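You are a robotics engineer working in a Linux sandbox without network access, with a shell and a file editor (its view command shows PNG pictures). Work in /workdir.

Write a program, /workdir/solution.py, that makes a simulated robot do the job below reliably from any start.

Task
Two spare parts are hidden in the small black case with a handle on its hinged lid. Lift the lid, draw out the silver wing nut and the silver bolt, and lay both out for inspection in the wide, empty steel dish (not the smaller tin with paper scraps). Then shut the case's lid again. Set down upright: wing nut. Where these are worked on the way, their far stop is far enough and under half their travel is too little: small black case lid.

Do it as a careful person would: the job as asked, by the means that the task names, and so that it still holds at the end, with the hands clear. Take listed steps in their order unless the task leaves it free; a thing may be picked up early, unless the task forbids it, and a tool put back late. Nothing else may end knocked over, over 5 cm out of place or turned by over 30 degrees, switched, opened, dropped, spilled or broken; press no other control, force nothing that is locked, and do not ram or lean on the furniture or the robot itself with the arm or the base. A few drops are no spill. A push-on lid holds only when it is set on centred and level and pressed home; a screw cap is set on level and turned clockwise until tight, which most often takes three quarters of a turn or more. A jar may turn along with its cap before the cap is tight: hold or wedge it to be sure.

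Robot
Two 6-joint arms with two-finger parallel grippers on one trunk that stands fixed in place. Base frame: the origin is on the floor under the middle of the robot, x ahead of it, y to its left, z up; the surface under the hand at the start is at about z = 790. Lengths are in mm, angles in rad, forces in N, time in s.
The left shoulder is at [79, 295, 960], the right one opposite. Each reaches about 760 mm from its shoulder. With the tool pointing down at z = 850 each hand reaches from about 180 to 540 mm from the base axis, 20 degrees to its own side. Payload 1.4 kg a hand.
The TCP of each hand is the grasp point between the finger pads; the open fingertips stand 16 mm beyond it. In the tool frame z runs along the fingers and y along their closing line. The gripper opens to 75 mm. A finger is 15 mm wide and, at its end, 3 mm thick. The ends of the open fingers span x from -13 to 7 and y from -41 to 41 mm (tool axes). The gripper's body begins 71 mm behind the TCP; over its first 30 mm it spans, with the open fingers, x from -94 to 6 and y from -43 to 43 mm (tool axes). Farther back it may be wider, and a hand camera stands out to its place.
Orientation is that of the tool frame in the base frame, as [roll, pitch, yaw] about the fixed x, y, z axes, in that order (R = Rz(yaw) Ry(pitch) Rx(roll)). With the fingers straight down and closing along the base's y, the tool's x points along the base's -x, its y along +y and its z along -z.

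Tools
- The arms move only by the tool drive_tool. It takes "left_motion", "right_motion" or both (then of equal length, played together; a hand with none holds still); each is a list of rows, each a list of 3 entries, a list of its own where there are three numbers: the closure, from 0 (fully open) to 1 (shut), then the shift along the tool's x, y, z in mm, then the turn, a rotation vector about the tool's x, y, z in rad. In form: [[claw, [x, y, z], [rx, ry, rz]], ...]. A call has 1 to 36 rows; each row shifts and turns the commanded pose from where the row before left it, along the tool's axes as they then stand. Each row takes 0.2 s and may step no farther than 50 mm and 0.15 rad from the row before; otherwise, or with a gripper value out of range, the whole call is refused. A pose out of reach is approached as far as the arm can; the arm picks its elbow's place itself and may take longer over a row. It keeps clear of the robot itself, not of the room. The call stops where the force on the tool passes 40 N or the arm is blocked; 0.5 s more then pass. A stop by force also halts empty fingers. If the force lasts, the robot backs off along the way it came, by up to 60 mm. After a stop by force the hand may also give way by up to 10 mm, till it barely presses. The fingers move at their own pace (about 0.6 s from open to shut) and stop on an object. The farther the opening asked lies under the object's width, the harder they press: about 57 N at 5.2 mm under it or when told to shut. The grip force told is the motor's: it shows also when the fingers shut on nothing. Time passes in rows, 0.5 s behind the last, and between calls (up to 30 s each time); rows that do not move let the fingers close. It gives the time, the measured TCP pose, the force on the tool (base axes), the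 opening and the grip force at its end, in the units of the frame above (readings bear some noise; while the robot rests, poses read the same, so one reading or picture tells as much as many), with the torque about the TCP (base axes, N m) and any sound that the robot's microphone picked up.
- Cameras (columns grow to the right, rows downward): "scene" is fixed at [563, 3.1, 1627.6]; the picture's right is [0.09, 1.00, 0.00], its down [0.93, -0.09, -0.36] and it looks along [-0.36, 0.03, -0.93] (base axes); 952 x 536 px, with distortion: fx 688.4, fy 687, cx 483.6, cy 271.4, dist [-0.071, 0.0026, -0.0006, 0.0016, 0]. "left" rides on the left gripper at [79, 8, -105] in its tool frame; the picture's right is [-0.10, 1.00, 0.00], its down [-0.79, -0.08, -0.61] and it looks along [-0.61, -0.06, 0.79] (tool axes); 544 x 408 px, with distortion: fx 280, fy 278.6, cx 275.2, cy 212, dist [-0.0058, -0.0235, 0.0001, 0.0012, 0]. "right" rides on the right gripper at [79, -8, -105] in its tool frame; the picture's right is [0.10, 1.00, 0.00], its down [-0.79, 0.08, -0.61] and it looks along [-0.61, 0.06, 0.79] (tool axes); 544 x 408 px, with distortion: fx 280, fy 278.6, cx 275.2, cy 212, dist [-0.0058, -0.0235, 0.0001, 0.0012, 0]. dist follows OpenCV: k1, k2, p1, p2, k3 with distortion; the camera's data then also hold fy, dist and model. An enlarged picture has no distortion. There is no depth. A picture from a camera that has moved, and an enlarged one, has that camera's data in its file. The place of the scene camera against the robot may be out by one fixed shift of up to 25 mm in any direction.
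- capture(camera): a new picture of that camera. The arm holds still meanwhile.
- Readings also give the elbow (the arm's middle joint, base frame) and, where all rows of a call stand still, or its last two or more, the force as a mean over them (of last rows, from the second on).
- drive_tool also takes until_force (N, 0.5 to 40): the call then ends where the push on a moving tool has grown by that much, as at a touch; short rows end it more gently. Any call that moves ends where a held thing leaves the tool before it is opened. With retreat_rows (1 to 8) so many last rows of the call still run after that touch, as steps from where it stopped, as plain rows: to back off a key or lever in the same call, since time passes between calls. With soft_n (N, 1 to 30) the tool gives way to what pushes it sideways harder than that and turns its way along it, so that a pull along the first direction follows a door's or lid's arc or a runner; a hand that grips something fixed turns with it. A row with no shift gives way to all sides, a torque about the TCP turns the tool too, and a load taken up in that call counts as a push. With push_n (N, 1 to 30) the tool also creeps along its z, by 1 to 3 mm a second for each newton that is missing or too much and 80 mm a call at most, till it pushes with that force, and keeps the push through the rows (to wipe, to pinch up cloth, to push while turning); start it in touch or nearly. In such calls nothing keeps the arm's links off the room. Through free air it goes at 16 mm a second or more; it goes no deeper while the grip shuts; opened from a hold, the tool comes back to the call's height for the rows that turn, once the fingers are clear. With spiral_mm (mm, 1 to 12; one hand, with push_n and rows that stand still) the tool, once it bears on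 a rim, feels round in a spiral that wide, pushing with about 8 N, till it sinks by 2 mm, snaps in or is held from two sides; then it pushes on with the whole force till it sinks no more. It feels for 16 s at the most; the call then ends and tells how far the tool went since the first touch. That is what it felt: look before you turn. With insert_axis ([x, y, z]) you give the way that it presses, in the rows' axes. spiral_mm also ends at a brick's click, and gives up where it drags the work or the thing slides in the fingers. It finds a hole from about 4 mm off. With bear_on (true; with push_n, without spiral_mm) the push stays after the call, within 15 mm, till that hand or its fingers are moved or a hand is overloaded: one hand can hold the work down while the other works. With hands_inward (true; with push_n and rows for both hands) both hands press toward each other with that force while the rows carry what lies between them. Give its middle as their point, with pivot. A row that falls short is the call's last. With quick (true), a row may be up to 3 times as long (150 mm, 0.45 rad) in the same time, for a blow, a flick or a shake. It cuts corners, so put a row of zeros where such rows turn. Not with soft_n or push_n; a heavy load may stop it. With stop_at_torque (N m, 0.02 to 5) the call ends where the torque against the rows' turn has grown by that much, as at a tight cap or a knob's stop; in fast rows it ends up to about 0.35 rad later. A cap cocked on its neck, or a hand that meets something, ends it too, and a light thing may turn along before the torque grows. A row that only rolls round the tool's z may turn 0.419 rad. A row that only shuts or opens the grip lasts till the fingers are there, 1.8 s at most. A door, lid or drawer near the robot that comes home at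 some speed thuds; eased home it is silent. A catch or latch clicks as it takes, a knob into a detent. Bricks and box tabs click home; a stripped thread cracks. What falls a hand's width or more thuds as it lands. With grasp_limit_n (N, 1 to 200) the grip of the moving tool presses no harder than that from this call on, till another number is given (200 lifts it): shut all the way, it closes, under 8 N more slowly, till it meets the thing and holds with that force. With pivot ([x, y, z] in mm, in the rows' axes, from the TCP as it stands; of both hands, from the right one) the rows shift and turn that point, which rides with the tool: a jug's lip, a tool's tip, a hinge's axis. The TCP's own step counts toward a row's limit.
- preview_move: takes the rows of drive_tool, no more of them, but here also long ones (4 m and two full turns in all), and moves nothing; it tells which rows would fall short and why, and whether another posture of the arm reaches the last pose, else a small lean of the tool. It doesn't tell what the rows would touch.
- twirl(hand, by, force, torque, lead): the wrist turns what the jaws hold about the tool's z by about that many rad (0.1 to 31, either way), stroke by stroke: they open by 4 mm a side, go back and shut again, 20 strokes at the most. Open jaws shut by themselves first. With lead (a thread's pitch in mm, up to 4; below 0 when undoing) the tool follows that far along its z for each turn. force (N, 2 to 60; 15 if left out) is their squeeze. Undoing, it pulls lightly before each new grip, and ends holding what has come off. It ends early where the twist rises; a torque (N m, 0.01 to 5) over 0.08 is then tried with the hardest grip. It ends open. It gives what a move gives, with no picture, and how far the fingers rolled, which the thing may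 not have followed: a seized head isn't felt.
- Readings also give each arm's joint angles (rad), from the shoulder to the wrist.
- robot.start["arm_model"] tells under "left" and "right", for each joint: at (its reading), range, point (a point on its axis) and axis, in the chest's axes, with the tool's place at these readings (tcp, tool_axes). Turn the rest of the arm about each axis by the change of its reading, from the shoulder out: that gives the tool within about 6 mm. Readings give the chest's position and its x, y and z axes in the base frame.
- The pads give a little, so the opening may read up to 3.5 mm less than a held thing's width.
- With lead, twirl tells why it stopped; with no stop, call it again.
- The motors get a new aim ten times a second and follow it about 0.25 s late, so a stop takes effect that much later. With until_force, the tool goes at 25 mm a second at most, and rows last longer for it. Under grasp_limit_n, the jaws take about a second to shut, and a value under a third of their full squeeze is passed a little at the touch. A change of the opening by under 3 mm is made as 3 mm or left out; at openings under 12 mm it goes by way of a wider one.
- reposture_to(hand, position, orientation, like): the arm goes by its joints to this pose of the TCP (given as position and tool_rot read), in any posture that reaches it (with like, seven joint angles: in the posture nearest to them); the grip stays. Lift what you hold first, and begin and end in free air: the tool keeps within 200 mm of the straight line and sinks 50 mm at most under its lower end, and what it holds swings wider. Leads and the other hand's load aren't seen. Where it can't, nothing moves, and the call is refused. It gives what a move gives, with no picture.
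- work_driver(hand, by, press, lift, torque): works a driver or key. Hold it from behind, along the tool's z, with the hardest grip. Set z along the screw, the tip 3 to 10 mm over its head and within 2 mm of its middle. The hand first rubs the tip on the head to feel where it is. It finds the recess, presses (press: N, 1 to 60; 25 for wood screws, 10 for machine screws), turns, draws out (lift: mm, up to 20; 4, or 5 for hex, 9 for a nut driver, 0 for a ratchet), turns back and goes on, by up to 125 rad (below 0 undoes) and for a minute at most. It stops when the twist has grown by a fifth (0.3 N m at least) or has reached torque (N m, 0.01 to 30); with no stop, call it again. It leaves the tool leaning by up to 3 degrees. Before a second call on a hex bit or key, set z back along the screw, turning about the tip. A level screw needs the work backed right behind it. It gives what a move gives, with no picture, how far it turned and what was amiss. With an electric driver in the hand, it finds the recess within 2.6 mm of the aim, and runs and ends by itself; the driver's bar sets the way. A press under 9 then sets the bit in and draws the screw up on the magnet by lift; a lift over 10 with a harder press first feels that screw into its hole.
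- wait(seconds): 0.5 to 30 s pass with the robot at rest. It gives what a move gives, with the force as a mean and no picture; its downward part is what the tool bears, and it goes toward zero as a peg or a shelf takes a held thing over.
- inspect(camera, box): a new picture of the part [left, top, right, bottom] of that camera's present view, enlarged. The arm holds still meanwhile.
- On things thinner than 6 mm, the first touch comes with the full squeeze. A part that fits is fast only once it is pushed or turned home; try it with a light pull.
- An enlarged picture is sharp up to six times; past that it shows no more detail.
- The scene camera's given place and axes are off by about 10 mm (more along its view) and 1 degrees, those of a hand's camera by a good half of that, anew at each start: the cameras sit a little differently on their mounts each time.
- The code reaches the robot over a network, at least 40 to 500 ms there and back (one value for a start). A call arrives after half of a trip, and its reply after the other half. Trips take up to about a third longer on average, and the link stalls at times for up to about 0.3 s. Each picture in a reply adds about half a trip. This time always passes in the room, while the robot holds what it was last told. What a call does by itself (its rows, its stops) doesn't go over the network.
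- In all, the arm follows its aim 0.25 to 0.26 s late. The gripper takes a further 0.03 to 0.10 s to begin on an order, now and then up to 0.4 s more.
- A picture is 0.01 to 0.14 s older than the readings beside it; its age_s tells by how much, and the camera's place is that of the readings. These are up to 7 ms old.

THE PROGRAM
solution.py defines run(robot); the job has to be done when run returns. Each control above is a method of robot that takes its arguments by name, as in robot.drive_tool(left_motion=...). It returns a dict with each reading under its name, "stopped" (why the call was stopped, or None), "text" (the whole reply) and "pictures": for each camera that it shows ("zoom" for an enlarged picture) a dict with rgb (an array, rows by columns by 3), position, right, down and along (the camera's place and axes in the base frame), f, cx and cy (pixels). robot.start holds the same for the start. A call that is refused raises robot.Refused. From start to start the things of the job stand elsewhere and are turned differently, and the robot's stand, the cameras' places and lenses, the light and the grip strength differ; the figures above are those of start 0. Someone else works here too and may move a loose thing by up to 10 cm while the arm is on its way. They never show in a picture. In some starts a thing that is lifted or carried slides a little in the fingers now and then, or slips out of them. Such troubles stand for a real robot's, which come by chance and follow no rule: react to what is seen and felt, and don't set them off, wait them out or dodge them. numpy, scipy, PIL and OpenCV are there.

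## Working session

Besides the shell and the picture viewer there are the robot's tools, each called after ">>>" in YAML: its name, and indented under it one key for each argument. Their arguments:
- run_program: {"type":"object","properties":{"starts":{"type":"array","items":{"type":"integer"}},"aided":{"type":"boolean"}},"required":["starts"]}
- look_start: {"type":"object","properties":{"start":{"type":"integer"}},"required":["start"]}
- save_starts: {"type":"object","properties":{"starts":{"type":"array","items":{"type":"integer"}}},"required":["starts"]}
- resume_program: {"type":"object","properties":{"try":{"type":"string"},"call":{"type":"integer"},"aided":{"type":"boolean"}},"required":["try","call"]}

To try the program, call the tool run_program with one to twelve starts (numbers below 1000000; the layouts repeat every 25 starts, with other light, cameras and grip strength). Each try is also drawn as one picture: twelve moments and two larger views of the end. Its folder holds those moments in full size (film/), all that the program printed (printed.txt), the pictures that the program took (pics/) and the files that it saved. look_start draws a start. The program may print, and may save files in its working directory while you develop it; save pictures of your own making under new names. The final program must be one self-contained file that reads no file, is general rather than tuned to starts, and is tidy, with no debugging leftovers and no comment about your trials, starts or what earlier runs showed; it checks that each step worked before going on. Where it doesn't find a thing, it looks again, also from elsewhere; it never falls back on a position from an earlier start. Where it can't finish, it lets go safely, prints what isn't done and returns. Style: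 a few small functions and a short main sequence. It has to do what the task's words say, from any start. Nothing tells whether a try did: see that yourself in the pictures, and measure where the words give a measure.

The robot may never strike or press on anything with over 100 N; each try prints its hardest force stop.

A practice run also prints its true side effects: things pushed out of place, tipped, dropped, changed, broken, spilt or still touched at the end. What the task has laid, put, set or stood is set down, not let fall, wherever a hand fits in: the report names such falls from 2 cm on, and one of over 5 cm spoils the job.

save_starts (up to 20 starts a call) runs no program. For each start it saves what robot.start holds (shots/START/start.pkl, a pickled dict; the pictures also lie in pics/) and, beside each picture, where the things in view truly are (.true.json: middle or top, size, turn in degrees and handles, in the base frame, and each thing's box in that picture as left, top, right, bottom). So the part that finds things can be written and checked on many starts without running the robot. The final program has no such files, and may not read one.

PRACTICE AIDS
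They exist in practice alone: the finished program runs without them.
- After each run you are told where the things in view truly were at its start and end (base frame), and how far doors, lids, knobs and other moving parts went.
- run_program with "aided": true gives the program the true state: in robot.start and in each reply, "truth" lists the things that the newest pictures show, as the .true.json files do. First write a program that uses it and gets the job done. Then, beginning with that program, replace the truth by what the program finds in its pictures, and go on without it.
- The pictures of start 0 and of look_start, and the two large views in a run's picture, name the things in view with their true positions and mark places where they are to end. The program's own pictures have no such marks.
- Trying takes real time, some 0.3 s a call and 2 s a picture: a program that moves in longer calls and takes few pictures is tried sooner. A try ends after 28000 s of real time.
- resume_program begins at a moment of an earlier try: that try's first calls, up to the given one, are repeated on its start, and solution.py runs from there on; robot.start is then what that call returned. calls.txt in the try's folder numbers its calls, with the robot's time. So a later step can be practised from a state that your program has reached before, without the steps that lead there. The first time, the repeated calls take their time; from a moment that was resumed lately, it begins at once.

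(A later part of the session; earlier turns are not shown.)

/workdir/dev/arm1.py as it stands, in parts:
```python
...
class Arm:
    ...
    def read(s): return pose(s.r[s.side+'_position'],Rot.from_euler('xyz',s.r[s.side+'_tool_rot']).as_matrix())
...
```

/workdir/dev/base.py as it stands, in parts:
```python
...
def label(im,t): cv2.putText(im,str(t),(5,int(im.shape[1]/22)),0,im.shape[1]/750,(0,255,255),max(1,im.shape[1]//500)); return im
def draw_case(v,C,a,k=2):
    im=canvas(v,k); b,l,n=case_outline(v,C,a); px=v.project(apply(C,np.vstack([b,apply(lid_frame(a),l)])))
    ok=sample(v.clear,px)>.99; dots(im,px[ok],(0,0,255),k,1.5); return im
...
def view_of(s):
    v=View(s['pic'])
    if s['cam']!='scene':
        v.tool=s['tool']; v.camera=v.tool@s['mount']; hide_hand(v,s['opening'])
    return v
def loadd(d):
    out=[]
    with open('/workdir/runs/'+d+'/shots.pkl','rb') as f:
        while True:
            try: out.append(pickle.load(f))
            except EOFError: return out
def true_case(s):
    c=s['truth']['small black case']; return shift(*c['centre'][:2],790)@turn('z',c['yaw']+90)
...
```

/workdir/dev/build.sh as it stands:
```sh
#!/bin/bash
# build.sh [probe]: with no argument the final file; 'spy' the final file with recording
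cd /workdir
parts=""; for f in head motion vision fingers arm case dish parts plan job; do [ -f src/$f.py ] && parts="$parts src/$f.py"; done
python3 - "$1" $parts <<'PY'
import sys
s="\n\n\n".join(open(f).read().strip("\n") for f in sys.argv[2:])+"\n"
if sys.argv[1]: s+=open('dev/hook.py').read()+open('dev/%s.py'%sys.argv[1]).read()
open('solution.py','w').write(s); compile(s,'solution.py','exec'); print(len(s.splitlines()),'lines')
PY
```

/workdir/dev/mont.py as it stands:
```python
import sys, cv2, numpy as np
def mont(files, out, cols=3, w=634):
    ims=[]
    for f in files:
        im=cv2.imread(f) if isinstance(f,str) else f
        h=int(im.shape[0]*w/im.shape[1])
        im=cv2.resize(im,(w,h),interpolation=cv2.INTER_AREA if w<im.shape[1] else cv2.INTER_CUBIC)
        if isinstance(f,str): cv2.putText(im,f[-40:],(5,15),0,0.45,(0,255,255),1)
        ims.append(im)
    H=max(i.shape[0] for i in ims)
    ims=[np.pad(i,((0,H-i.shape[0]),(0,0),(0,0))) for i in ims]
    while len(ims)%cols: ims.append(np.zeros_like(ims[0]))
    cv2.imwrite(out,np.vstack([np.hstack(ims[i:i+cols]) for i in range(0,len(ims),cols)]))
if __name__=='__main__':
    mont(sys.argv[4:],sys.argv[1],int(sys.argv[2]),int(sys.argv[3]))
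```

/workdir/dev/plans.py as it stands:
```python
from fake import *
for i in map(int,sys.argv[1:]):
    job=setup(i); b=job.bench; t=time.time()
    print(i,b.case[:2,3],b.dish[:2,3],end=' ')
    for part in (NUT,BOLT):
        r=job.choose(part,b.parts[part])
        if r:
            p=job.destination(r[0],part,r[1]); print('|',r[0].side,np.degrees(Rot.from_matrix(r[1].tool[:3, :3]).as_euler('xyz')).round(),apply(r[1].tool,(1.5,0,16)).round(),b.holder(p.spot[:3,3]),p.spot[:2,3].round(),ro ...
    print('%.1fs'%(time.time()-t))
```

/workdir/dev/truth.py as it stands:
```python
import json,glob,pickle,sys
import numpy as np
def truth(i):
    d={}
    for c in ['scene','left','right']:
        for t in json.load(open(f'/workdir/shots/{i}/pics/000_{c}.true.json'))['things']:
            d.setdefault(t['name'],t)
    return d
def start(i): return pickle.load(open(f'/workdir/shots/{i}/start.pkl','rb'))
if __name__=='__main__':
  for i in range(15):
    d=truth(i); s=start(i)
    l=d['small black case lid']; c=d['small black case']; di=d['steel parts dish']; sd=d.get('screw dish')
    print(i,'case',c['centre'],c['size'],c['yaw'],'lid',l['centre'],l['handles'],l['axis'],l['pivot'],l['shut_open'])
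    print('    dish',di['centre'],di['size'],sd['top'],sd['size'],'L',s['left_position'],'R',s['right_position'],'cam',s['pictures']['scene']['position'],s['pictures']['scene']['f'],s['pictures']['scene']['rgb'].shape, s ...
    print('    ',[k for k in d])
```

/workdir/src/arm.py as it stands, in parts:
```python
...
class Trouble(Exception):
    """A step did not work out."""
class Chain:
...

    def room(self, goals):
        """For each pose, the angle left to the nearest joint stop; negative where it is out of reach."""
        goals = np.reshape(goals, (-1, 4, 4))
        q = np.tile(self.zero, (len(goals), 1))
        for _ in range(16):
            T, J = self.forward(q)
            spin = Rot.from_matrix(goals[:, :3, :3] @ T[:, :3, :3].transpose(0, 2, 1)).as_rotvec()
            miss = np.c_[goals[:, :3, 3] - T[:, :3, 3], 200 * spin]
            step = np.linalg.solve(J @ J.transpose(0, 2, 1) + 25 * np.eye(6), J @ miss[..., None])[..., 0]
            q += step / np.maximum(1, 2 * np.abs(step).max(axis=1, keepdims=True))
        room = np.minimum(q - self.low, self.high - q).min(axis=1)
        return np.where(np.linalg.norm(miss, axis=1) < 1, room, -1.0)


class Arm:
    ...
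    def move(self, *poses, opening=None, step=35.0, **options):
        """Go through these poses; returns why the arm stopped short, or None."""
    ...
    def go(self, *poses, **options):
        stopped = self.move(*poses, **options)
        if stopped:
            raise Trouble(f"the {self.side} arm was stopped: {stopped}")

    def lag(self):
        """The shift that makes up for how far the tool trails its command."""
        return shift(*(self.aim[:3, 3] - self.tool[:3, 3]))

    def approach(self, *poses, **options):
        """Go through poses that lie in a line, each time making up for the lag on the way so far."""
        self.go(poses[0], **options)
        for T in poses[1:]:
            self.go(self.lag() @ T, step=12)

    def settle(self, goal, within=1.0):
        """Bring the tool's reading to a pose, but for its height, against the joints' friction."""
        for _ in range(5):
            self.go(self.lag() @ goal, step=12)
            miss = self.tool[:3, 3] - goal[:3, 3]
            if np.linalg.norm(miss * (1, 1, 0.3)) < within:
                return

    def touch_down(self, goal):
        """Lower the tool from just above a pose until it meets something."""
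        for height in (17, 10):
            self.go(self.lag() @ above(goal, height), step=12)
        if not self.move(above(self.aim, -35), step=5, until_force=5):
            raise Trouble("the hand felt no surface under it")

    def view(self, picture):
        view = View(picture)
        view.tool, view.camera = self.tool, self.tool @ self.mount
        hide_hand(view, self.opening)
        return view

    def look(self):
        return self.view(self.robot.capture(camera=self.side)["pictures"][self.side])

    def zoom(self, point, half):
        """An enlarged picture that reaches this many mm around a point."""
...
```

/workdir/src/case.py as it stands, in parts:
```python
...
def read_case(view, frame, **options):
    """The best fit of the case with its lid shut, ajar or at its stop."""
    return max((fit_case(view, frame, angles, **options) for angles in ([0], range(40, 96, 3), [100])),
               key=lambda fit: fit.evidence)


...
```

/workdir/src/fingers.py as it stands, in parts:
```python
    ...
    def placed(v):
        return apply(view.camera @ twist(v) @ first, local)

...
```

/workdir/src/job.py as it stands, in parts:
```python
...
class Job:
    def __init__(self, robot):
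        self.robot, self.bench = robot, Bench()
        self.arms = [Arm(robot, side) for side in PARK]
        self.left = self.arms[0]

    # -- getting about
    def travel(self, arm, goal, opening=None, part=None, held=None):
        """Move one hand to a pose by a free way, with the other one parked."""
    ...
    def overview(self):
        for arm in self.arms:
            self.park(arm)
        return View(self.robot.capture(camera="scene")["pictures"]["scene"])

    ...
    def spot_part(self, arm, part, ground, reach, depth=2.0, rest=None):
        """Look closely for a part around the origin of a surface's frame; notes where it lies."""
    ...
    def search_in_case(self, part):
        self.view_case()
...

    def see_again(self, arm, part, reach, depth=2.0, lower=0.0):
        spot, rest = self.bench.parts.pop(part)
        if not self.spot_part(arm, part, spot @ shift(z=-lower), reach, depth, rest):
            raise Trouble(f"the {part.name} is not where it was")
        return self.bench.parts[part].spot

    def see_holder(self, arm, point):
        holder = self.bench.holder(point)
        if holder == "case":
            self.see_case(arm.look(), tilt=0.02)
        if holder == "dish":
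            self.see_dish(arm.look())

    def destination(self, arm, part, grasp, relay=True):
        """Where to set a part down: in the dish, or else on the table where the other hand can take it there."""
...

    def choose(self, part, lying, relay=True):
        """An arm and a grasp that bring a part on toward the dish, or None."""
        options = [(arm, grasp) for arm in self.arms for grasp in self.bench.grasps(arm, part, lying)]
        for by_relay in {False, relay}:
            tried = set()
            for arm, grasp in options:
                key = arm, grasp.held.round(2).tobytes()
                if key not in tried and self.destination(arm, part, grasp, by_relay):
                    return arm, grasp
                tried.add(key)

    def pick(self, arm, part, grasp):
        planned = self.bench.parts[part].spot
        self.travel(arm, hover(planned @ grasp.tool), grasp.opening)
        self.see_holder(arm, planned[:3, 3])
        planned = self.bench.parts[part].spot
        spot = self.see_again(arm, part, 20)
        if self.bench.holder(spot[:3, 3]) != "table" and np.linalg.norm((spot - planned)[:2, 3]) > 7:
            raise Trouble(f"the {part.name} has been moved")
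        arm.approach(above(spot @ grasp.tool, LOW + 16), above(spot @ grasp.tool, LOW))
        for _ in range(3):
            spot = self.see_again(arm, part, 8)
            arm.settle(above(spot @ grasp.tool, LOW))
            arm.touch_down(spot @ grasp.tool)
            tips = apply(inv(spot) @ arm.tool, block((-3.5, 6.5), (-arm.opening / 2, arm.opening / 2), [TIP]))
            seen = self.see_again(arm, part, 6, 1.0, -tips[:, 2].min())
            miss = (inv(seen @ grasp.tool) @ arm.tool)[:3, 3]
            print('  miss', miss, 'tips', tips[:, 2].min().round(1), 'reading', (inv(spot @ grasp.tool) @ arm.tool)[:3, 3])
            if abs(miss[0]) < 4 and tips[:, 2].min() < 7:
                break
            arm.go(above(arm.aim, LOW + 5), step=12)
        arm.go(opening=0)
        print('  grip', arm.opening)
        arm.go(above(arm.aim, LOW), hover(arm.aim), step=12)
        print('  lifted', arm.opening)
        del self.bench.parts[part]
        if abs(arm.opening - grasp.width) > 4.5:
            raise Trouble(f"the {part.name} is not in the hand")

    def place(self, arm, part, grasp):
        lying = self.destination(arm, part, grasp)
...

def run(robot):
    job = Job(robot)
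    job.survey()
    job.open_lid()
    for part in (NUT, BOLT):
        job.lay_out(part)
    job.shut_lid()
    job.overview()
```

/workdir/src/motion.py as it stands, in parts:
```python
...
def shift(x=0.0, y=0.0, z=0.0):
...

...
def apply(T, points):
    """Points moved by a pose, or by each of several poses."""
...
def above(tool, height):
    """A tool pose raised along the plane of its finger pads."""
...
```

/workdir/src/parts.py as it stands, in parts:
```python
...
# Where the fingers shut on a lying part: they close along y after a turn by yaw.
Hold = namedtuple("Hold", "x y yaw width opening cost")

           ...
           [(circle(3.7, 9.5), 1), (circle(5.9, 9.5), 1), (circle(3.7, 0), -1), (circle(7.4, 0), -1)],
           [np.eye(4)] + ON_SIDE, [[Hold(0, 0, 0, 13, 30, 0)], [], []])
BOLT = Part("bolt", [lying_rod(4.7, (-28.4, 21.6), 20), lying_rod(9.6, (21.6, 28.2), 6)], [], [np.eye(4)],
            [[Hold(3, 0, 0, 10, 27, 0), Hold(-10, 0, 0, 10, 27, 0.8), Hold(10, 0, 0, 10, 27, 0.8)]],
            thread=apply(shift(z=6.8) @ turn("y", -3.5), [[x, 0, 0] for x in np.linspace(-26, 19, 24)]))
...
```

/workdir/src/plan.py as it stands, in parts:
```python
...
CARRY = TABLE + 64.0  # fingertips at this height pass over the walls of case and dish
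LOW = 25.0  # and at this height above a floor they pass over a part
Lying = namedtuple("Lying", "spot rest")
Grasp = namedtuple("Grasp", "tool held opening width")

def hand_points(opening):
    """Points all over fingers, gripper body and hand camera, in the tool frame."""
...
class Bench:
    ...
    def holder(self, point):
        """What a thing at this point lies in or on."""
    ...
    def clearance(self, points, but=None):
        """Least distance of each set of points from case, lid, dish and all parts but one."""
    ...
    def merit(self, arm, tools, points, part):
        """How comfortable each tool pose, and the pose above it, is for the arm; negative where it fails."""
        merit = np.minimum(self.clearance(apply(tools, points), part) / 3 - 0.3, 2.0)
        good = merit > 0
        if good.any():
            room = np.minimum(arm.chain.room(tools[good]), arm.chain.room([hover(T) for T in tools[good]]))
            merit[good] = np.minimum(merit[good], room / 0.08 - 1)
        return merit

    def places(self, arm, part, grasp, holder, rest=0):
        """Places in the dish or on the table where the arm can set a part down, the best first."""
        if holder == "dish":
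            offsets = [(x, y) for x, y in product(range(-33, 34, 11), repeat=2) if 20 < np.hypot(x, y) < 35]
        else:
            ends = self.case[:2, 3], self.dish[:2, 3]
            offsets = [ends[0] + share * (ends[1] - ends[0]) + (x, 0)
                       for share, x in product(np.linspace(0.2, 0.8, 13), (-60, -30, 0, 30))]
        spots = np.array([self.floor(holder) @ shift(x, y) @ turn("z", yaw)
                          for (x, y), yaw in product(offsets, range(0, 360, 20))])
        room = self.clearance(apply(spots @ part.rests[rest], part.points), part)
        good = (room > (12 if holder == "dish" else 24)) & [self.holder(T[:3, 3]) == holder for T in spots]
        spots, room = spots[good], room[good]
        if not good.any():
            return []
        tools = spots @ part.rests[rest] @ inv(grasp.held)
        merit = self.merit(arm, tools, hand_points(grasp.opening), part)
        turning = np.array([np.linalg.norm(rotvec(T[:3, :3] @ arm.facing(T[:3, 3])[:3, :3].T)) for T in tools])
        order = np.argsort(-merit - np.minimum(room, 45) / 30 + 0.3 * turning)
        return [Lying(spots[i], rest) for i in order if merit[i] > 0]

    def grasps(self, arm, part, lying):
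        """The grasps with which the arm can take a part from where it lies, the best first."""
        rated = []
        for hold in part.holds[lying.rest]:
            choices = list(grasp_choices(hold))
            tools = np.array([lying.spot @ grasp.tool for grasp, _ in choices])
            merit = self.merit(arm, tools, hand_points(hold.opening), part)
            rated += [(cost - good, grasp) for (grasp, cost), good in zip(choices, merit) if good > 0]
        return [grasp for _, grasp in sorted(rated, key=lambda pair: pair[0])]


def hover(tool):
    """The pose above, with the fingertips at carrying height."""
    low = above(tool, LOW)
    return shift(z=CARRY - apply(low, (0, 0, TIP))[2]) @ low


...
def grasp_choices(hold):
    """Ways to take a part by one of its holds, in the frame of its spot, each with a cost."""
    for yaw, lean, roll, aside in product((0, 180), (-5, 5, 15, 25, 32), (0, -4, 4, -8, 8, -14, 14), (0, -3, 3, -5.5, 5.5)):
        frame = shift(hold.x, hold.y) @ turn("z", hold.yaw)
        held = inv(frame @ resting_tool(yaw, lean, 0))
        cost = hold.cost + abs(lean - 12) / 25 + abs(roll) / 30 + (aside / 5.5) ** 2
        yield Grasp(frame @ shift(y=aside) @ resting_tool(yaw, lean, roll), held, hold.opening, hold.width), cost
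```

```bash
cd /workdir; python3 - <<'E'
s=open('src/arm.py').read()
s=s.replace('''    def room(self, goals):
        """For each pose, the angle left to the nearest joint stop; negative where it is out of reach."""''','''    def room(self, goals, bent=False):
        """For each pose, the angle left to the nearest joint stop; negative where it is out of reach.

        With `bent`, an elbow near full stretch counts as being near a stop.
        """''')
s=s.replace('''        return np.where(np.linalg.norm(miss''','''        if bent:
            room = np.minimum(room, 0.4 * (q[:, 2] - 0.55))
        return np.where(np.linalg.norm(miss''')
old=s[s.index("    def touch_down"):s.index("    def view(self")]
s=s.replace(old,'''    def touch_down(self, goal):
        """Lower the tool from just above a pose until it meets something; returns how far above the pose that was."""
        for height in (17, 10):
            self.go(self.lag() @ above(goal, height), step=12)
        last = np.inf
        for _ in range(3):
            if not self.move(above(self.aim, -35), step=5, until_force=5):
                raise Trouble("the hand felt no surface under it")
            height = self.tool[2, 3] - goal[2, 3]
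            if height < 3.5 or height > last - 1.5:
                break
            last = height
        return height

''')
open('src/arm.py','w').write(s)

s=open('src/plan.py').read()
s=s.replace("room = np.minimum(arm.chain.room(tools[good]), arm.chain.room([hover(T) for T in tools[good]]))","room = np.minimum(*(arm.chain.room(poses, bent=True) for poses in (tools[good], [hover(T) for T in tools[good]])))")
s=s.replace('''Grasp = namedtuple("Grasp", "tool held opening width")''','''Grasp = namedtuple("Grasp", "tool held hold")''')
s=s.replace("held, hold.opening, hold.width), cost","held, hold), cost").replace("hand_points(grasp.opening)","hand_points(grasp.hold.opening)")
s=s.replace("abs(lean - 12) / 25","((lean - 8) / 20) ** 2")
old=s[s.index("    def grasps"):s.index("def hover")]
s=s.replace(old,'''    def hidden(self, points, eyes):
        """For each place of a camera, the share of these points that lie behind the wall of the case."""
        points, eyes = apply(inv(self.case), points)[None], apply(inv(self.case), eyes)[:, None]
        crossing = points + (eyes - points) * (36 - points[..., 2:]) / (eyes - points)[..., 2:]
        return ((np.abs(crossing[..., :2]) > (37, 67)).any(-1) & (np.abs(points[..., :2]) < (38, 68)).all(-1)).mean(-1)

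    def grasps(self, arm, part, lying):
        """The grasps with which the arm can take a part from where it lies, each with its cost."""
        rated = []
        for hold in part.holds[lying.rest]:
            grasps, costs = zip(*grasp_choices(hold))
            tools = np.array([lying.spot @ grasp.tool for grasp in grasps])
            merit = self.merit(arm, tools, hand_points(hold.opening), part)
            hidden = self.hidden(apply(lying.spot @ part.rests[lying.rest], part.points),
                                 (tools @ arm.mount)[:, :3, 3] + (0, 0, LOW))
            rated += [(cost, arm, grasp) for cost, grasp, good in zip(costs + 1.5 * hidden - merit, grasps, merit) if good > 0]
        return rated


''')
open('src/plan.py','w').write(s)

s=open('src/parts.py').read()
s=s.replace('"x y yaw width opening cost"','"x y yaw width opening slack cost"').replace("Hold(0, 0, 0, 13, 30, 0)","Hold(0, 0, 0, 13, 30, 3.5, 0)")
s=s.replace("[Hold(3, 0, 0, 10, 27, 0), Hold(-10, 0, 0, 10, 27, 0.8), Hold(10, 0, 0, 10, 27, 0.8)]","[Hold(2, 0, 0, 10, 27, 10, 0), Hold(-10, 0, 0, 10, 27, 8, 1.2)]")
open('src/parts.py','w').write(s)

s=open('src/job.py').read()
s=s.replace("        self.left = self.arms[0]\n","        self.left, self.holding = self.arms[0], None\n")
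old=s[s.index("    def see_again"):s.index("    def see_holder")]
s=s.replace(old,'''    def see_again(self, arm, part, reach, depth=2.0):
        spot, rest = self.bench.parts.pop(part)
        if not self.spot_part(arm, part, spot, reach, depth, rest):
            raise Trouble(f"the {part.name} is not where it was")
        return self.bench.parts[part].spot

''')
old=s[s.index("    def choose"):s.index("def run(")]
s=s.replace(old,'''    def choose(self, part, lying, relay=True):
        """An arm and a grasp that bring a part on toward the dish, or None."""
        options = sorted((option for arm in self.arms for option in self.bench.grasps(arm, part, lying)), key=lambda o: o[0])
        for by_relay in {False, relay}:
            tried = set()
            for cost, arm, grasp in options:
                key = arm, grasp.held.round(2).tobytes()
                if key not in tried and (by_relay or cost < options[0][0] + 1) and self.destination(arm, part, grasp, by_relay):
                    return arm, grasp
                tried.add(key)

    def straddle(self, arm, part, grasp):
        """From just above a part, lower the open fingers to both sides of it; tells whether they are well placed."""
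        spot = self.see_again(arm, part, 8)
        rest = self.bench.parts[part].rest
        arm.settle(above(spot @ grasp.tool, LOW))
        height = arm.touch_down(spot @ grasp.tool)
        print('  touch', round(height, 1), 'reading', (inv(spot @ grasp.tool) @ arm.tool)[:3, 3])
        if height > 7:
            return False
        if not self.spot_part(arm, part, spot @ shift(z=height), 8, 1.0, rest):
            return True
        miss = (inv(self.bench.parts[part].spot @ grasp.tool) @ arm.tool)[:3, 3]
        print('  miss', miss)
        return abs(miss[0]) < grasp.hold.slack

    def pick(self, arm, part, grasp):
        planned = self.bench.parts[part].spot
        self.travel(arm, hover(planned @ grasp.tool), grasp.hold.opening)
        self.see_holder(arm, planned[:3, 3])
        goal = self.see_again(arm, part, 20) @ grasp.tool
        if self.bench.clearance(apply(goal, hand_points(grasp.hold.opening)), part) < -0.5:
            raise Trouble(f"the {part.name} has been moved")
        arm.approach(above(goal, LOW + 16), above(goal, LOW))
        for last in (False, False, True):
            if self.straddle(arm, part, grasp) or last:
                break
            arm.go(above(arm.aim, LOW + 8), step=12)
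        arm.go(opening=0)
        print('  grip', arm.opening)
        if abs(arm.opening - grasp.hold.width) > 4.5:
            arm.go(opening=grasp.hold.opening)
            raise Trouble(f"the fingers did not shut on the {part.name}")
        self.holding = arm, part, grasp
        del self.bench.parts[part]
        arm.go(above(arm.aim, LOW), hover(arm.aim), step=12)
        print('  lifted', arm.opening)

    def place(self, arm, part, grasp):
        lying = self.destination(arm, part, grasp)
        self.travel(arm, hover(lying.spot @ inv(grasp.held)), part=part, held=grasp.held)
        print('  carried', arm.opening)
        self.bench.parts[part] = lying
        self.see_holder(arm, lying.spot[:3, 3])
        lying = self.bench.parts[part]
        arm.zoom(apply(arm.tool, (0, 0, 10)), 40)
        goal = lying.spot @ inv(grasp.held)
        arm.approach(above(goal, LOW + 12), above(goal, LOW))
        arm.touch_down(goal)
        print('  touched', (inv(lying.spot) @ arm.tool @ grasp.held)[:3, 3], arm.opening)
        arm.go(opening=grasp.hold.opening)
        self.holding = None
        arm.go(hover(arm.aim), step=12)
        self.see_again(arm, part, 16)

    def lay_out(self, part):
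        for _ in range(8):
            try:
                if self.holding and self.holding[0].opening < 3:
                    self.holding = None
                    self.bench.parts.pop(part, None)
                    self.overview()
                if self.holding:
                    self.place(*self.holding)
                    continue
                if part not in self.bench.parts and not self.search_in_case(part):
                    break
                lying = self.bench.parts[part]
                if self.bench.holder(lying.spot[:3, 3]) == "dish" and lying.rest == 0:
                    return
                arm, grasp = self.choose(part, lying)
                print('grasp', part.name, arm.side, np.degrees(Rot.from_matrix(grasp.tool[:3, :3]).as_euler('xyz')), apply(grasp.tool, (1.5, 0, 16)))
                self.pick(arm, part, grasp)
            except Trouble as trouble:
                print('TROUBLE', trouble)
                for arm in self.arms:
                    if arm.aim[2, 3] < CARRY:
                        arm.go(hover(arm.aim))
        self.overview()
        raise Trouble(f"the {part.name} is lost")


''')
open('src/job.py','w').write(s)
E
cd dev; python3 plans.py 0 1 2 3 4 5 6 7 8 9 10 11 12 13 14; ./build.sh spy
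cat > rep.py <<'E'
import sys,glob,re
# rep.py run [pattern]: short report of a batch
for d in sorted(glob.glob('/workdir/runs/%03d_*'%int(sys.argv[1])),key=lambda d:int(re.search(r'start(\d+)',d).group(1))):
    print('==',d.split('/')[-1])
    pat=sys.argv[2] if len(sys.argv)>2 else 'TROUBLE|Trouble:|Error|stopped|heard'
    for l in open(d+'/log.txt'):
        if re.search(pat,l): print(l.rstrip()[:190])
E
```

```text
0 [400. 100.] [397. -94.] | left [176.  15.  -1.] [0. 0. 1.] dish [375. -72.] 120 | left [176.   5.  -0.] [2. 0. 0.] dish [375. -72.] -120 1.6s
1 [450. 150.] [ 397. -190.] | left [176.  25.  -2.] [0. 0. 2.] dish [ 386. -157.] 120 | left [176.   5.  -0.] [2. 0. 0.] table [371.  31.] 140 4.6s
2 [450. 150.] [ 410. -122.] | left [176.  15.  -1.] [0. 0. 1.] dish [399. -89.] 140 | left [176.   5.  -0.] [2. 0. 0.] table [374.  41.] 140 4.8s
3 [450. 100.] [ 415. -115.] | left [176.  15.  -1.] [0. 0. 1.] dish [404. -82.] 140 | left [176.  -5.   0.] [ 2. -0.  0.] dish [393. -93.] -120 1.7s
4 [400. 100.] [ 417. -208.] | right [-176.   15. -179.] [-0.  0.  1.] dish [ 417. -186.] 20 | left [176.   5.  -0.] [2. 0. 0.] table [347. -23.] 160 4.4s
5 [450. 100.] [395. -87.] | left [176.  15.  -1.] [0. 0. 1.] dish [373. -65.] 140 | left [176.   5.  -0.] [2. 0. 0.] dish [373. -65.] -120 1.5s
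6 [450. 100.] [ 455. -247.] | left [176.  15.  -1.] [0. 0. 1.] table [392. -21.] 140 | left [176.   5.  -0.] [2. 0. 0.] table [392.  -4.] 160 6.6s
7 [450. 100.] [ 435. -217.] | left [176.  15.  -1.] [0. 0. 1.] table [384. -27.] 140 | left [176.   5.  -0.] [2. 0. 0.] table [386.   5.] 140 6.2s
8 [400. 100.] [ 320. -167.] | left [176.  15.  -1.] [0. 0. 1.] dish [ 309. -134.] 120 | left [176.  -5.   0.] [ 2. -0.  0.] dish [ 298. -145.] -140 1.6s
9 [400. 100.] [ 361. -253.] | right [-176.   15. -179.] [-0.  0.  1.] dish [ 361. -275.] 0 | left [176.   5.  -0.] [2. 0. 0.] table [324. -41.] 120 4.4s
10 [400. 150.] [ 366. -109.] | left [176.  15.  -1.] [0. 0. 1.] dish [344. -87.] 120 | left [176.   5.  -0.] [2. 0. 0.] dish [355. -87.] 20 1.6s
11 [450. 100.] [ 414. -225.] | left [176.  15.  -1.] [0. 0. 1.] table [406. -30.] 140 | left [176.   5.  -0.] [2. 0. 0.] table [379.   2.] 140 6.6s
12 [450. 150.] [377. -75.] | left [176.  15.  -1.] [0. 0. 1.] dish [355. -75.] 120 | left [176.   5.  -0.] [2. 0. 0.] dish [355. -53.] 40 1.6s
13 [400. 150.] [ 400. -163.] | left [176.  25.  -2.] [0. 0. 2.] dish [ 378. -141.] 120 | left [176.   5.  -0.] [2. 0. 0.] table [370.   9.] 140 4.6s
14 [350. 100.] [321. -88.] | left [176.  15.  -1.] [0. 0. 1.] dish [299. -88.] 120 | left [176.   5.  -0.] [2. 0. 0.] dish [299. -77.] 60 1.6s
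1214 lines
```

>>> run_program:
  starts: [1,2,3,4,6,7,9,11]
  aided: true

```text
start 1: the program ran to its end; ended at 170 s after 127 calls; force stops 0; side effects: none; picture: runs/015_start1/film.png
truly, at the start (base frame, mm): small black case lid middle [451.0, 150.0, 835.0], turned to -0.0 degrees (shut 0.0, open 100.0); screw dish top [397.0, -190.0, 804.0], turned 152.0 degrees; steel parts dish middle [397.0, -190.0, 811.0], turned 152.0 degrees; small black case middle [450.0, 150.0, 808.0], turned -90.0 degrees; liner paper wad middle [610.0, -191.0, 801.0]; batch card middle [615.0, 90.0, 791.0], turned -87.0 degrees; scrap tin middle [630.0, -200.0, 820.0], turned -90.0 degrees
truly, at the end (base frame, mm): small black case lid middle [456.0, 149.0, 835.0], turned to -0.0 degrees (shut 0.0, open 100.0); wing nut middle [390.0, -160.0, 814.0], turned -62.0 degrees; screw dish top [397.0, -190.0, 804.0], turned 152.0 degrees; bolt middle [396.0, -214.0, 813.0], turned 177.0 degrees; steel parts dish middle [397.0, -190.0, 811.0], turned 152.0 degrees; small black case middle [455.0, 149.0, 808.0], turned -89.0 degrees
truly, parts that move: small black case lid turns from 0 (shut) to 100 (open) degrees: -0 at the start, -0 to 100 on the way, -0 at the end
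   [call 121 heard: thud]
cpu 18

start 2: the program ran to its end; ended at 197 s after 133 calls; force stops 0; side effects: wing nut tipped; picture: runs/015_start2/film.png
truly, at the start (base frame, mm): small black case lid middle [451.0, 150.0, 835.0], turned to -0.0 degrees (shut 0.0, open 100.0); screw dish top [410.0, -122.0, 804.0], turned -172.0 degrees; steel parts dish middle [410.0, -122.0, 811.0], turned -172.0 degrees; small black case middle [450.0, 150.0, 808.0], turned -90.0 degrees; short white plate middle [615.0, 380.0, 795.0], turned 1.0 degrees; batch card middle [615.0, 90.0, 791.0], turned -87.0 degrees; liner paper wad middle [610.0, -191.0, 801.0]; scrap tin middle [630.0, -200.0, 820.0], turned -90.0 degrees
truly, at the end (base frame, mm): small black case lid middle [452.0, 149.0, 835.0], turned to -0.0 degrees (shut 0.0, open 100.0); wing nut middle [387.0, -90.0, 815.0], turned -47.0 degrees; screw dish top [410.0, -122.0, 804.0], turned -172.0 degrees; bolt middle [407.0, -145.0, 813.0], turned 176.0 degrees; steel parts dish middle [410.0, -122.0, 811.0], turned -172.0 degrees; small black case middle [452.0, 149.0, 808.0], turned -89.0 degrees
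truly, parts that move: small black case lid turns from 0 (shut) to 100 (open) degrees: -0 at the start, -0 to 100 on the way, -0 at the end
   [call 127 heard: thud]
cpu 18

start 3: the program ran to its end; ended at 152 s after 128 calls; force stops 0; side effects: none; picture: runs/015_start3/film.png
truly, at the start (base frame, mm): small black case lid middle [451.0, 100.0, 835.0], turned to -0.0 degrees (shut 0.0, open 100.0); screw dish top [415.0, -115.0, 804.0], turned 88.0 degrees; steel parts dish middle [415.0, -115.0, 811.0], turned 88.0 degrees; small black case middle [450.0, 100.0, 808.0], turned -90.0 degrees; short white plate middle [615.0, 330.0, 795.0], turned 1.0 degrees; batch card middle [615.0, 40.0, 791.0], turned -87.0 degrees; liner paper wad middle [610.0, -241.0, 801.0]; scrap tin middle [630.0, -250.0, 820.0], turned -90.0 degrees
truly, at the end (base frame, mm): small black case lid middle [453.0, 100.0, 835.0], turned to -0.0 degrees (shut 0.0, open 100.0); wing nut middle [396.0, -97.0, 814.0], turned -37.0 degrees; screw dish top [415.0, -115.0, 804.0], turned 88.0 degrees; bolt middle [427.0, -140.0, 813.0], turned -161.0 degrees; steel parts dish middle [415.0, -115.0, 811.0], turned 88.0 degrees
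truly, parts that move: small black case lid turns from 0 (shut) to 100 (open) degrees: -0 at the start, -0 to 100 on the way, -0 at the end
   [call 122 heard: thud]
cpu 17

start 4: the program ran to its end; ended at 172 s after 141 calls; force stops 0; side effects: none; picture: runs/015_start4/film.png
truly, at the start (base frame, mm): small black case lid middle [401.0, 100.0, 835.0], turned to -0.0 degrees (shut 0.0, open 100.0); screw dish top [417.0, -208.0, 804.0], turned -84.0 degrees; small black case middle [400.0, 100.0, 808.0], turned -90.0 degrees; steel parts dish middle [417.0, -208.0, 811.0], turned -84.0 degrees; batch card middle [565.0, 40.0, 791.0], turned -87.0 degrees; short white plate middle [565.0, 330.0, 795.0], turned 1.0 degrees; liner paper wad middle [560.0, -241.0, 801.0]; scrap tin middle [580.0, -250.0, 820.0], turned -90.0 degrees; liner paper wad middle [578.0, -270.0, 803.0]; liner paper wad middle [599.0, -243.0, 799.0]
truly, at the end (base frame, mm): small black case lid middle [401.0, 100.0, 835.0], turned to -0.0 degrees (shut 0.0, open 100.0); wing nut middle [419.0, -187.0, 814.0], turned -157.0 degrees; screw dish top [417.0, -208.0, 804.0], turned -84.0 degrees; bolt middle [433.0, -231.0, 813.0], turned 21.0 degrees; steel parts dish middle [417.0, -208.0, 811.0], turned -84.0 degrees; short white plate middle [565.0, 330.0, 795.0], turned 1.0 degrees; liner paper wad middle [560.0, -241.0, 801.0]; liner paper wad middle [578.0, -270.0, 803.0]; small black case middle [401.0, 100.0, 808.0], turned -89.0 degrees
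truly, parts that move: small black case lid turns from 0 (shut) to 100 (open) degrees: -0 at the start, -0 to 100 on the way, -0 at the end; emergency stop knob slides from 0 (shut) to 7 (open) mm: 0 at the start, 0 to 0 on the way, 0 at the end
   [call 135 heard: thud]
cpu 19

start 6: the program ran to its end; ended at 208 s after 161 calls; force stops 0; side effects: none; picture: runs/015_start6/film.png
truly, at the start (base frame, mm): small black case lid middle [451.0, 100.0, 835.0], turned to -0.0 degrees (shut 0.0, open 100.0); screw dish top [455.0, -247.0, 804.0], turned 173.0 degrees; small black case middle [450.0, 100.0, 808.0], turned -90.0 degrees; steel parts dish middle [455.0, -247.0, 811.0], turned 173.0 degrees; batch card middle [615.0, 40.0, 791.0], turned -87.0 degrees; short white plate middle [615.0, 330.0, 795.0], turned 1.0 degrees; liner paper wad middle [610.0, -241.0, 801.0]; scrap tin middle [630.0, -250.0, 820.0], turned -90.0 degrees
truly, at the end (base frame, mm): small black case lid middle [453.0, 100.0, 835.0], turned to -0.0 degrees (shut 0.0, open 100.0); wing nut middle [452.0, -268.0, 814.0], turned 178.0 degrees; screw dish top [455.0, -247.0, 804.0], turned 173.0 degrees; bolt middle [453.0, -224.0, 813.0], turned -4.0 degrees; steel parts dish middle [455.0, -247.0, 811.0], turned 173.0 degrees
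truly, parts that move: small black case lid turns from 0 (shut) to 100 (open) degrees: -0 at the start, -0 to 100 on the way, -0 at the end
   [call 155 heard: thud]
cpu 21

start 7: the program ran to its end; ended at 74 s after 42 calls; force stops 0; side effects: none; picture: runs/015_start7/film.png
truly, at the start (base frame, mm): small black case lid middle [451.0, 100.0, 835.0], turned to -0.0 degrees (shut 0.0, open 100.0); screw dish top [435.0, -217.0, 804.0], turned -121.0 degrees; small black case middle [450.0, 100.0, 808.0], turned -90.0 degrees; steel parts dish middle [435.0, -217.0, 811.0], turned -121.0 degrees; short white plate middle [615.0, 330.0, 795.0], turned 1.0 degrees; batch card middle [615.0, 40.0, 791.0], turned -87.0 degrees; liner paper wad middle [610.0, -241.0, 801.0]
truly, at the end (base frame, mm): small black case lid middle [507.0, 100.0, 865.0], turned to 100.0 degrees (shut 0.0, open 100.0); wing nut middle [451.0, 65.0, 804.0], turned -90.0 degrees; screw dish top [435.0, -217.0, 804.0], turned -121.0 degrees; bolt middle [451.0, 130.0, 803.0], turned -90.0 degrees; steel parts dish middle [435.0, -217.0, 811.0], turned -121.0 degrees
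truly, parts that move: small black case lid turns from 0 (shut) to 100 (open) degrees: -0 at the start, -0 to 100 on the way, 100 at the end
TROUBLE the case is not where it was
TROUBLE the case is not where it was
TROUBLE the case is not where it was
TROUBLE the case is not where it was
TROUBLE the case is not where it was
TROUBLE the case is not where it was
TROUBLE the case is not where it was
TROUBLE the case is not where it was
<run_path>.Trouble: the wing nut is lost
cpu 14

start 9: the program ran to its end; ended at 214 s after 138 calls; force stops 0; side effects: none; picture: runs/015_start9/film.png
truly, at the start (base frame, mm): small black case lid middle [401.0, 100.0, 835.0], turned to -0.0 degrees (shut 0.0, open 100.0); screw dish top [361.0, -253.0, 804.0], turned 68.0 degrees; small black case middle [400.0, 100.0, 808.0], turned -90.0 degrees; steel parts dish middle [361.0, -253.0, 811.0], turned 68.0 degrees; short white plate middle [565.0, 330.0, 795.0], turned 1.0 degrees; batch card middle [565.0, 40.0, 791.0], turned -87.0 degrees; liner paper wad middle [560.0, -241.0, 801.0]; scrap tin middle [580.0, -250.0, 820.0], turned -90.0 degrees; liner paper wad middle [578.0, -270.0, 803.0]; liner paper wad middle [599.0, -243.0, 799.0]; rubber stamp middle [710.0, 80.0, 829.0], turned -90.0 degrees
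truly, at the end (base frame, mm): small black case lid middle [404.0, 100.0, 835.0], turned to -0.0 degrees (shut 0.0, open 100.0); wing nut middle [360.0, -234.0, 814.0], turned -155.0 degrees; screw dish top [361.0, -253.0, 804.0], turned 68.0 degrees; bolt middle [360.0, -273.0, 813.0], turned -177.0 degrees; steel parts dish middle [361.0, -253.0, 811.0], turned 68.0 degrees; short white plate middle [565.0, 330.0, 795.0], turned 1.0 degrees
truly, parts that move: small black case lid turns from 0 (shut) to 100 (open) degrees: -0 at the start, -0 to 100 on the way, -0 at the end
   [call 132 heard: thud]
cpu 18

start 11: the program ran to its end; ended at 184 s after 144 calls; force stops 0; side effects: none; picture: runs/015_start11/film.png
truly, at the start (base frame, mm): small black case lid middle [451.0, 100.0, 835.0], turned to -0.0 degrees (shut 0.0, open 100.0); screw dish top [414.0, -225.0, 804.0], turned 92.0 degrees; small black case middle [450.0, 100.0, 808.0], turned -90.0 degrees; steel parts dish middle [414.0, -225.0, 811.0], turned 92.0 degrees; batch card middle [615.0, 40.0, 791.0], turned -87.0 degrees; short white plate middle [615.0, 330.0, 795.0], turned 1.0 degrees
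truly, at the end (base frame, mm): small black case lid middle [452.0, 100.0, 835.0], turned to -0.0 degrees (shut 0.0, open 100.0); wing nut middle [413.0, -249.0, 814.0], turned -179.0 degrees; screw dish top [414.0, -225.0, 804.0], turned 92.0 degrees; bolt middle [409.0, -202.0, 813.0], turned -179.0 degrees; steel parts dish middle [414.0, -225.0, 811.0], turned 92.0 degrees
truly, parts that move: small black case lid turns from 0 (shut) to 100 (open) degrees: -0 at the start, -0 to 100 on the way, -0 at the end
   [call 138 heard: thud]
cpu 22
```

```bash
cd /workdir/dev; grep -v '^    \|view_case' ../runs/015_start2/log.txt | sed -n 8,30p | cut -c1-170; grep -v '^    \|view_case' ../runs/015_start7/log.txt | sed -n 8,14p | cut -c1-170; python3 - <<'E'
from base import *
ims=[]
S=loadd('015_start2')
for i,s in enumerate(S):
    if 'wing nut' in s['tag'] and i>9: ims.append(label(s['pic']['rgb'][...,::-1].copy(),f"{i} c{s['call']} {s['tag']}")); print(i,s['truth']['wing nut'])
S=loadd('015_start7')
for i in (7,8):
    s=S[i]; v=view_of(s); f=read_case(v,true_case(s),tilt=0.02); print(f.share,f.lid,f.frame[:3,3]); ims.append(draw_case(v,f.frame,f.lid))
mont(ims,'m.png',3,660)
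E
```

```text
  case 0.9722222222222222 100.03751887870858 [451.1 141.  791.2]
  part wing nut case 0.84 [450.6 106.4 796.7] 90 0
grasp wing nut left [175.9  15.   -1.1] [0.  0.  1.3]
> pick wing nut call 23
  case 0.9932885906040269 99.97068773292176 [453.2 143.2 790.5]
  part wing nut case 0.83 [452.5 108.3 796.2] 89 0
  part wing nut case 0.83 [452.  109.4 796.4] 89 0
  touch 0.6 reading [-0.4 -0.7 -0.6]
  part wing nut case 0.75 [451.9 112.5 797.1] 90 0
  miss [-3.1 -0.7  1.1]
  grip 11.3
  lifted 11.3
   truth [('wing nut', [444.0, 118.0, 848.0], -90.0, 2, [838.0, 858.0]), ('bolt', [451.0, 180.0, 803.0], -89.0, 0, [794.0, 811.0])]
> place wing nut call 36
  carried 11.3
  dish 0.956989247311828 [ 405.1 -130.8  795.3]
  touched [-0.3 -0.4  7.7] 11.3
  part wing nut dish 0.36 [381.9 -99.7 809.7] 125 0
   truth [('wing nut', [387.0, -90.0, 815.0], -47.0, 50, [794.0, 836.0]), ('bolt', [451.0, 180.0, 803.0], -89.0, 0, [794.0, 811.0])]
  case 0.9420289855072463 100.01125530431973 [452.7 142.2 792.1]
  part bolt case 0.63 [453.2 171.3 795.5] 91 0
grasp bolt left [176.    5.   -0.3] [2.  0.  0.4]
> pick bolt call 52
  case 0.9866666666666667 100.03963532382585 [461.1  73.3 803.4]
  part wing nut case 0.81 [459.6  38.4 809.2] 87 0
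grasp wing nut right [-171.7   14.9 -177.9] [-0.   0.   1.3]
> pick wing nut call 23
  case 0.32407407407407407 95.5836391833108 [454.6  82.  797.7]
   truth [('wing nut', [451.0, 65.0, 804.0], -90.0, 0, [794.0, 813.0]), ('bolt', [451.0, 130.0, 803.0], -90.0, 0, [794.0, 811.0])]
TROUBLE the case is not where it was
10 {'name': 'wing nut', 'centre': [451.0, 115.0, 804.0], 'size': [38.0, 12.0, 19.0], 'yaw': -90.0, 'tilt': 0, 'foot_top_z': [794.0, 813.0]}
11 {'name': 'wing nut', 'centre': [377.0, -78.0, 858.0], 'size': [38.0, 12.0, 19.0], 'yaw': -59.0, 'tilt': 2, 'foot_top_z': [848.0, 868.0]}
12 {'name': 'wing nut', 'centre': [377.0, -78.0, 858.0], 'size': [38.0, 12.0, 19.0], 'yaw': -59.0, 'tilt': 2, 'foot_top_z': [848.0, 868.0]}
13 {'name': 'wing nut', 'centre': [387.0, -90.0, 815.0], 'size': [38.0, 12.0, 19.0], 'yaw': -47.0, 'tilt': 50, 'foot_top_z': [794.0, 836.0]}
0.8545454545454545 100.19850564017632 [449.53  89.74 786.44]
0.8636363636363636 100.19631346757787 [449.73  90.16 786.64]
```

View /workdir/dev/m.png

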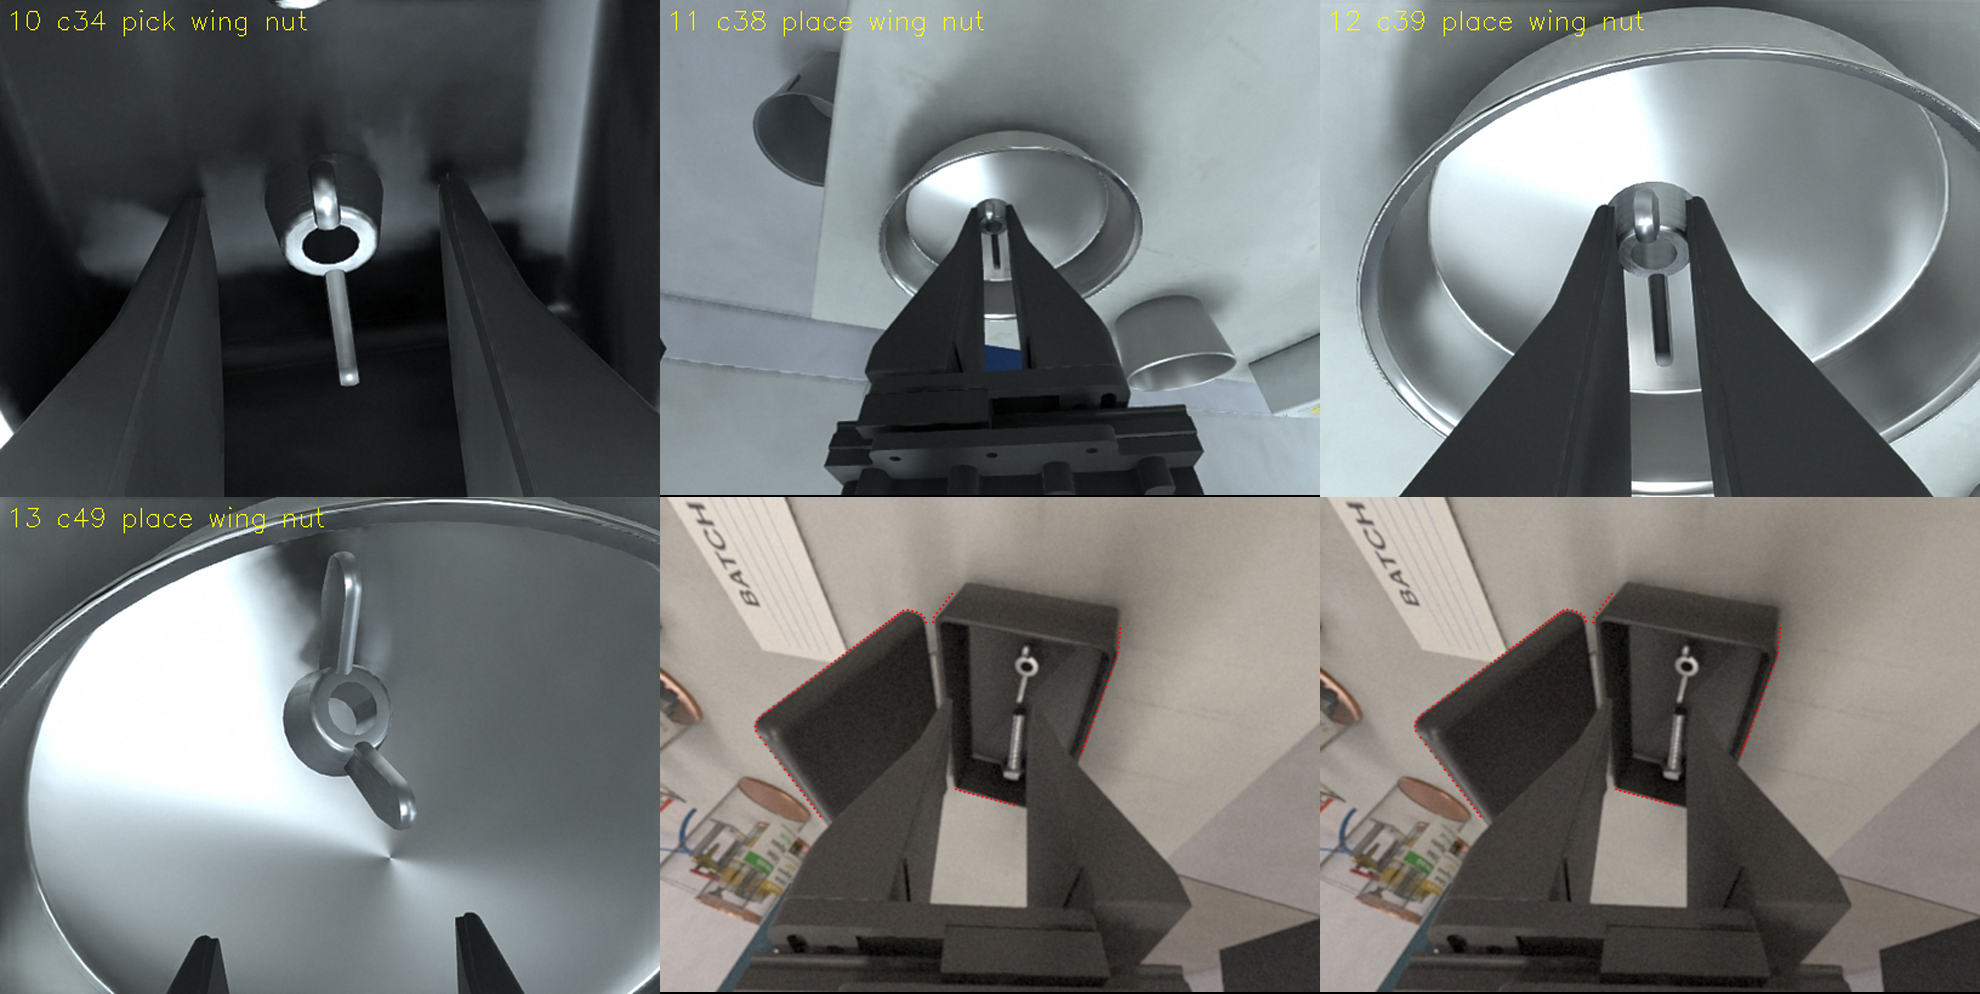

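```bash
cd /workdir; sed -n 38,50p runs/015_start2/calls.txt; python3 dev/rep.py 15 'touch|miss'  | tr '\n' ';' | sed 's/==/\n==/g; s/  */ /g; s/reading [^;]*;//g'
cat > solution.py <<'E'
import numpy as np
def run(robot):
    r=robot.start
    def rep(t,r): print(t,r['left_position'],r['left_force'],r['left_opening'],[(x['name'],x['centre'],x['tilt'],x['yaw'],x['foot_top_z']) for x in r.get('truth') or [] if x['name'] in('wing nut',)])
    rep('now',r)
    rep('seen',{**r,**robot.capture(camera='left')})
    print(r['text'][:600])
E
```

```text
38 57.2 s capture
39 57.8 s inspect
40 58.9 s drive_tool
41 60.1 s drive_tool
42 61.4 s drive_tool
43 62.6 s drive_tool
44 63.9 s drive_tool
45 65.5 s drive_tool
46 66.6 s drive_tool
47 67.8 s drive_tool
48 69.4 s drive_tool
49 69.7 s inspect
50 72.5 s drive_tool

== 015_start1; touch -1.4  miss [ 0.5 -0.2 0.5]; touched [ 1.6 -0.2 3.9] 11.5; touch 0.2  miss [ 1.4 -0.9 -0.2]; touched [ 1.5 -0.4 4.5] 8.3; touch -0.6  miss [ 1.4 4.2 -0.5]; touched [0.3 0.5 1.7] 8.6;
== 015_start2; touch 0.6  miss [-3.1 -0.7 1.1]; touched [-0.3 -0.4 7.7] 11.3; touch -1.1  miss [-0.4 -0.1 0.1]; touched [1.7 0.7 3.2] 8.6; touch 8.1  touch 2.9  miss [-0.9 -0.7 -0.8]; touched [0.3 0.2 0.3] 8.6;
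== 015_start3; touch -0.9  miss [-1. 2.2 1.5]; touched [-0.9 0.3 3.2] 11.5; touch 0.1  miss [-1.6 1.8 0.6]; touched [-1. -0.2 4.5] 8.5; touch 5.4  miss [-5.9 -2.5 0.3]; touched [1.4 0.5 0.7] 8.5;
== 015_start4; touch -0.2  miss [-5.9 -1.7 2. ]; touch 1.3  miss [-6. -0.3 2. ]; touch -1.5  miss [-4.5 -0.4 1.6]; touched [ 0.4 0.1 -0.1] 11.4; touch -2.8  miss [ 1.9 -1.4 0.2]; touched [-0.4 0.4 2.5] 8.4; touch 0.4  miss [-0.5 1.3 0.3]; touched [-0.7 0.4 3.5] 8.4;
== 015_start6; touch -0.1  miss [-0.5 0.4 0.3]; touched [-0.1 0.6 3.7] 11.6; touch -2.1  miss [-0.7 0.2 -0.4]; touched [-0.2 0.2 0.7] 11.4; touch -1.4  miss [0.6 2.7 0.6]; touched [-2.8 1.1 4.1] 8.5; touch 7.5  touch 3.0  miss [-1.3 -0.3 -0.1]; touched [-1.5 -0. 2.2] 8.5;
== 015_start7;
== 015_start9; touch 4.0  miss [-4.5 -0.3 1.3]; touch -2.7  miss [-1.9 -0.6 0.4]; touched [ 1.7 -1.2 7.5] 11.5; touch -0.9  miss [-1. 0.4 -0. ]; touched [1.2 1.4 5.1] 8.5; touch 2.2  miss [ 1.3 -1.8 -0.5]; touched [-0.9 1.4 0.9] 8.5;
== 015_start11; touch -0.3  miss [-0.4 -1.5 0.3]; touched [-0.5 0.6 1.1] 11.5; touch -0.9  miss [ 2.2 2.8 -0.5]; touched [-1. -0.2 3.4] 11.5; touch -0.4  miss [ 0.1 -1.5 0.4]; touched [ 0.9 -0.4 3.1] 8.6; touch 0.4  miss [-1.7 5.1 0.1]; touched [-1. 0.5 2.9] 8.6;
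```

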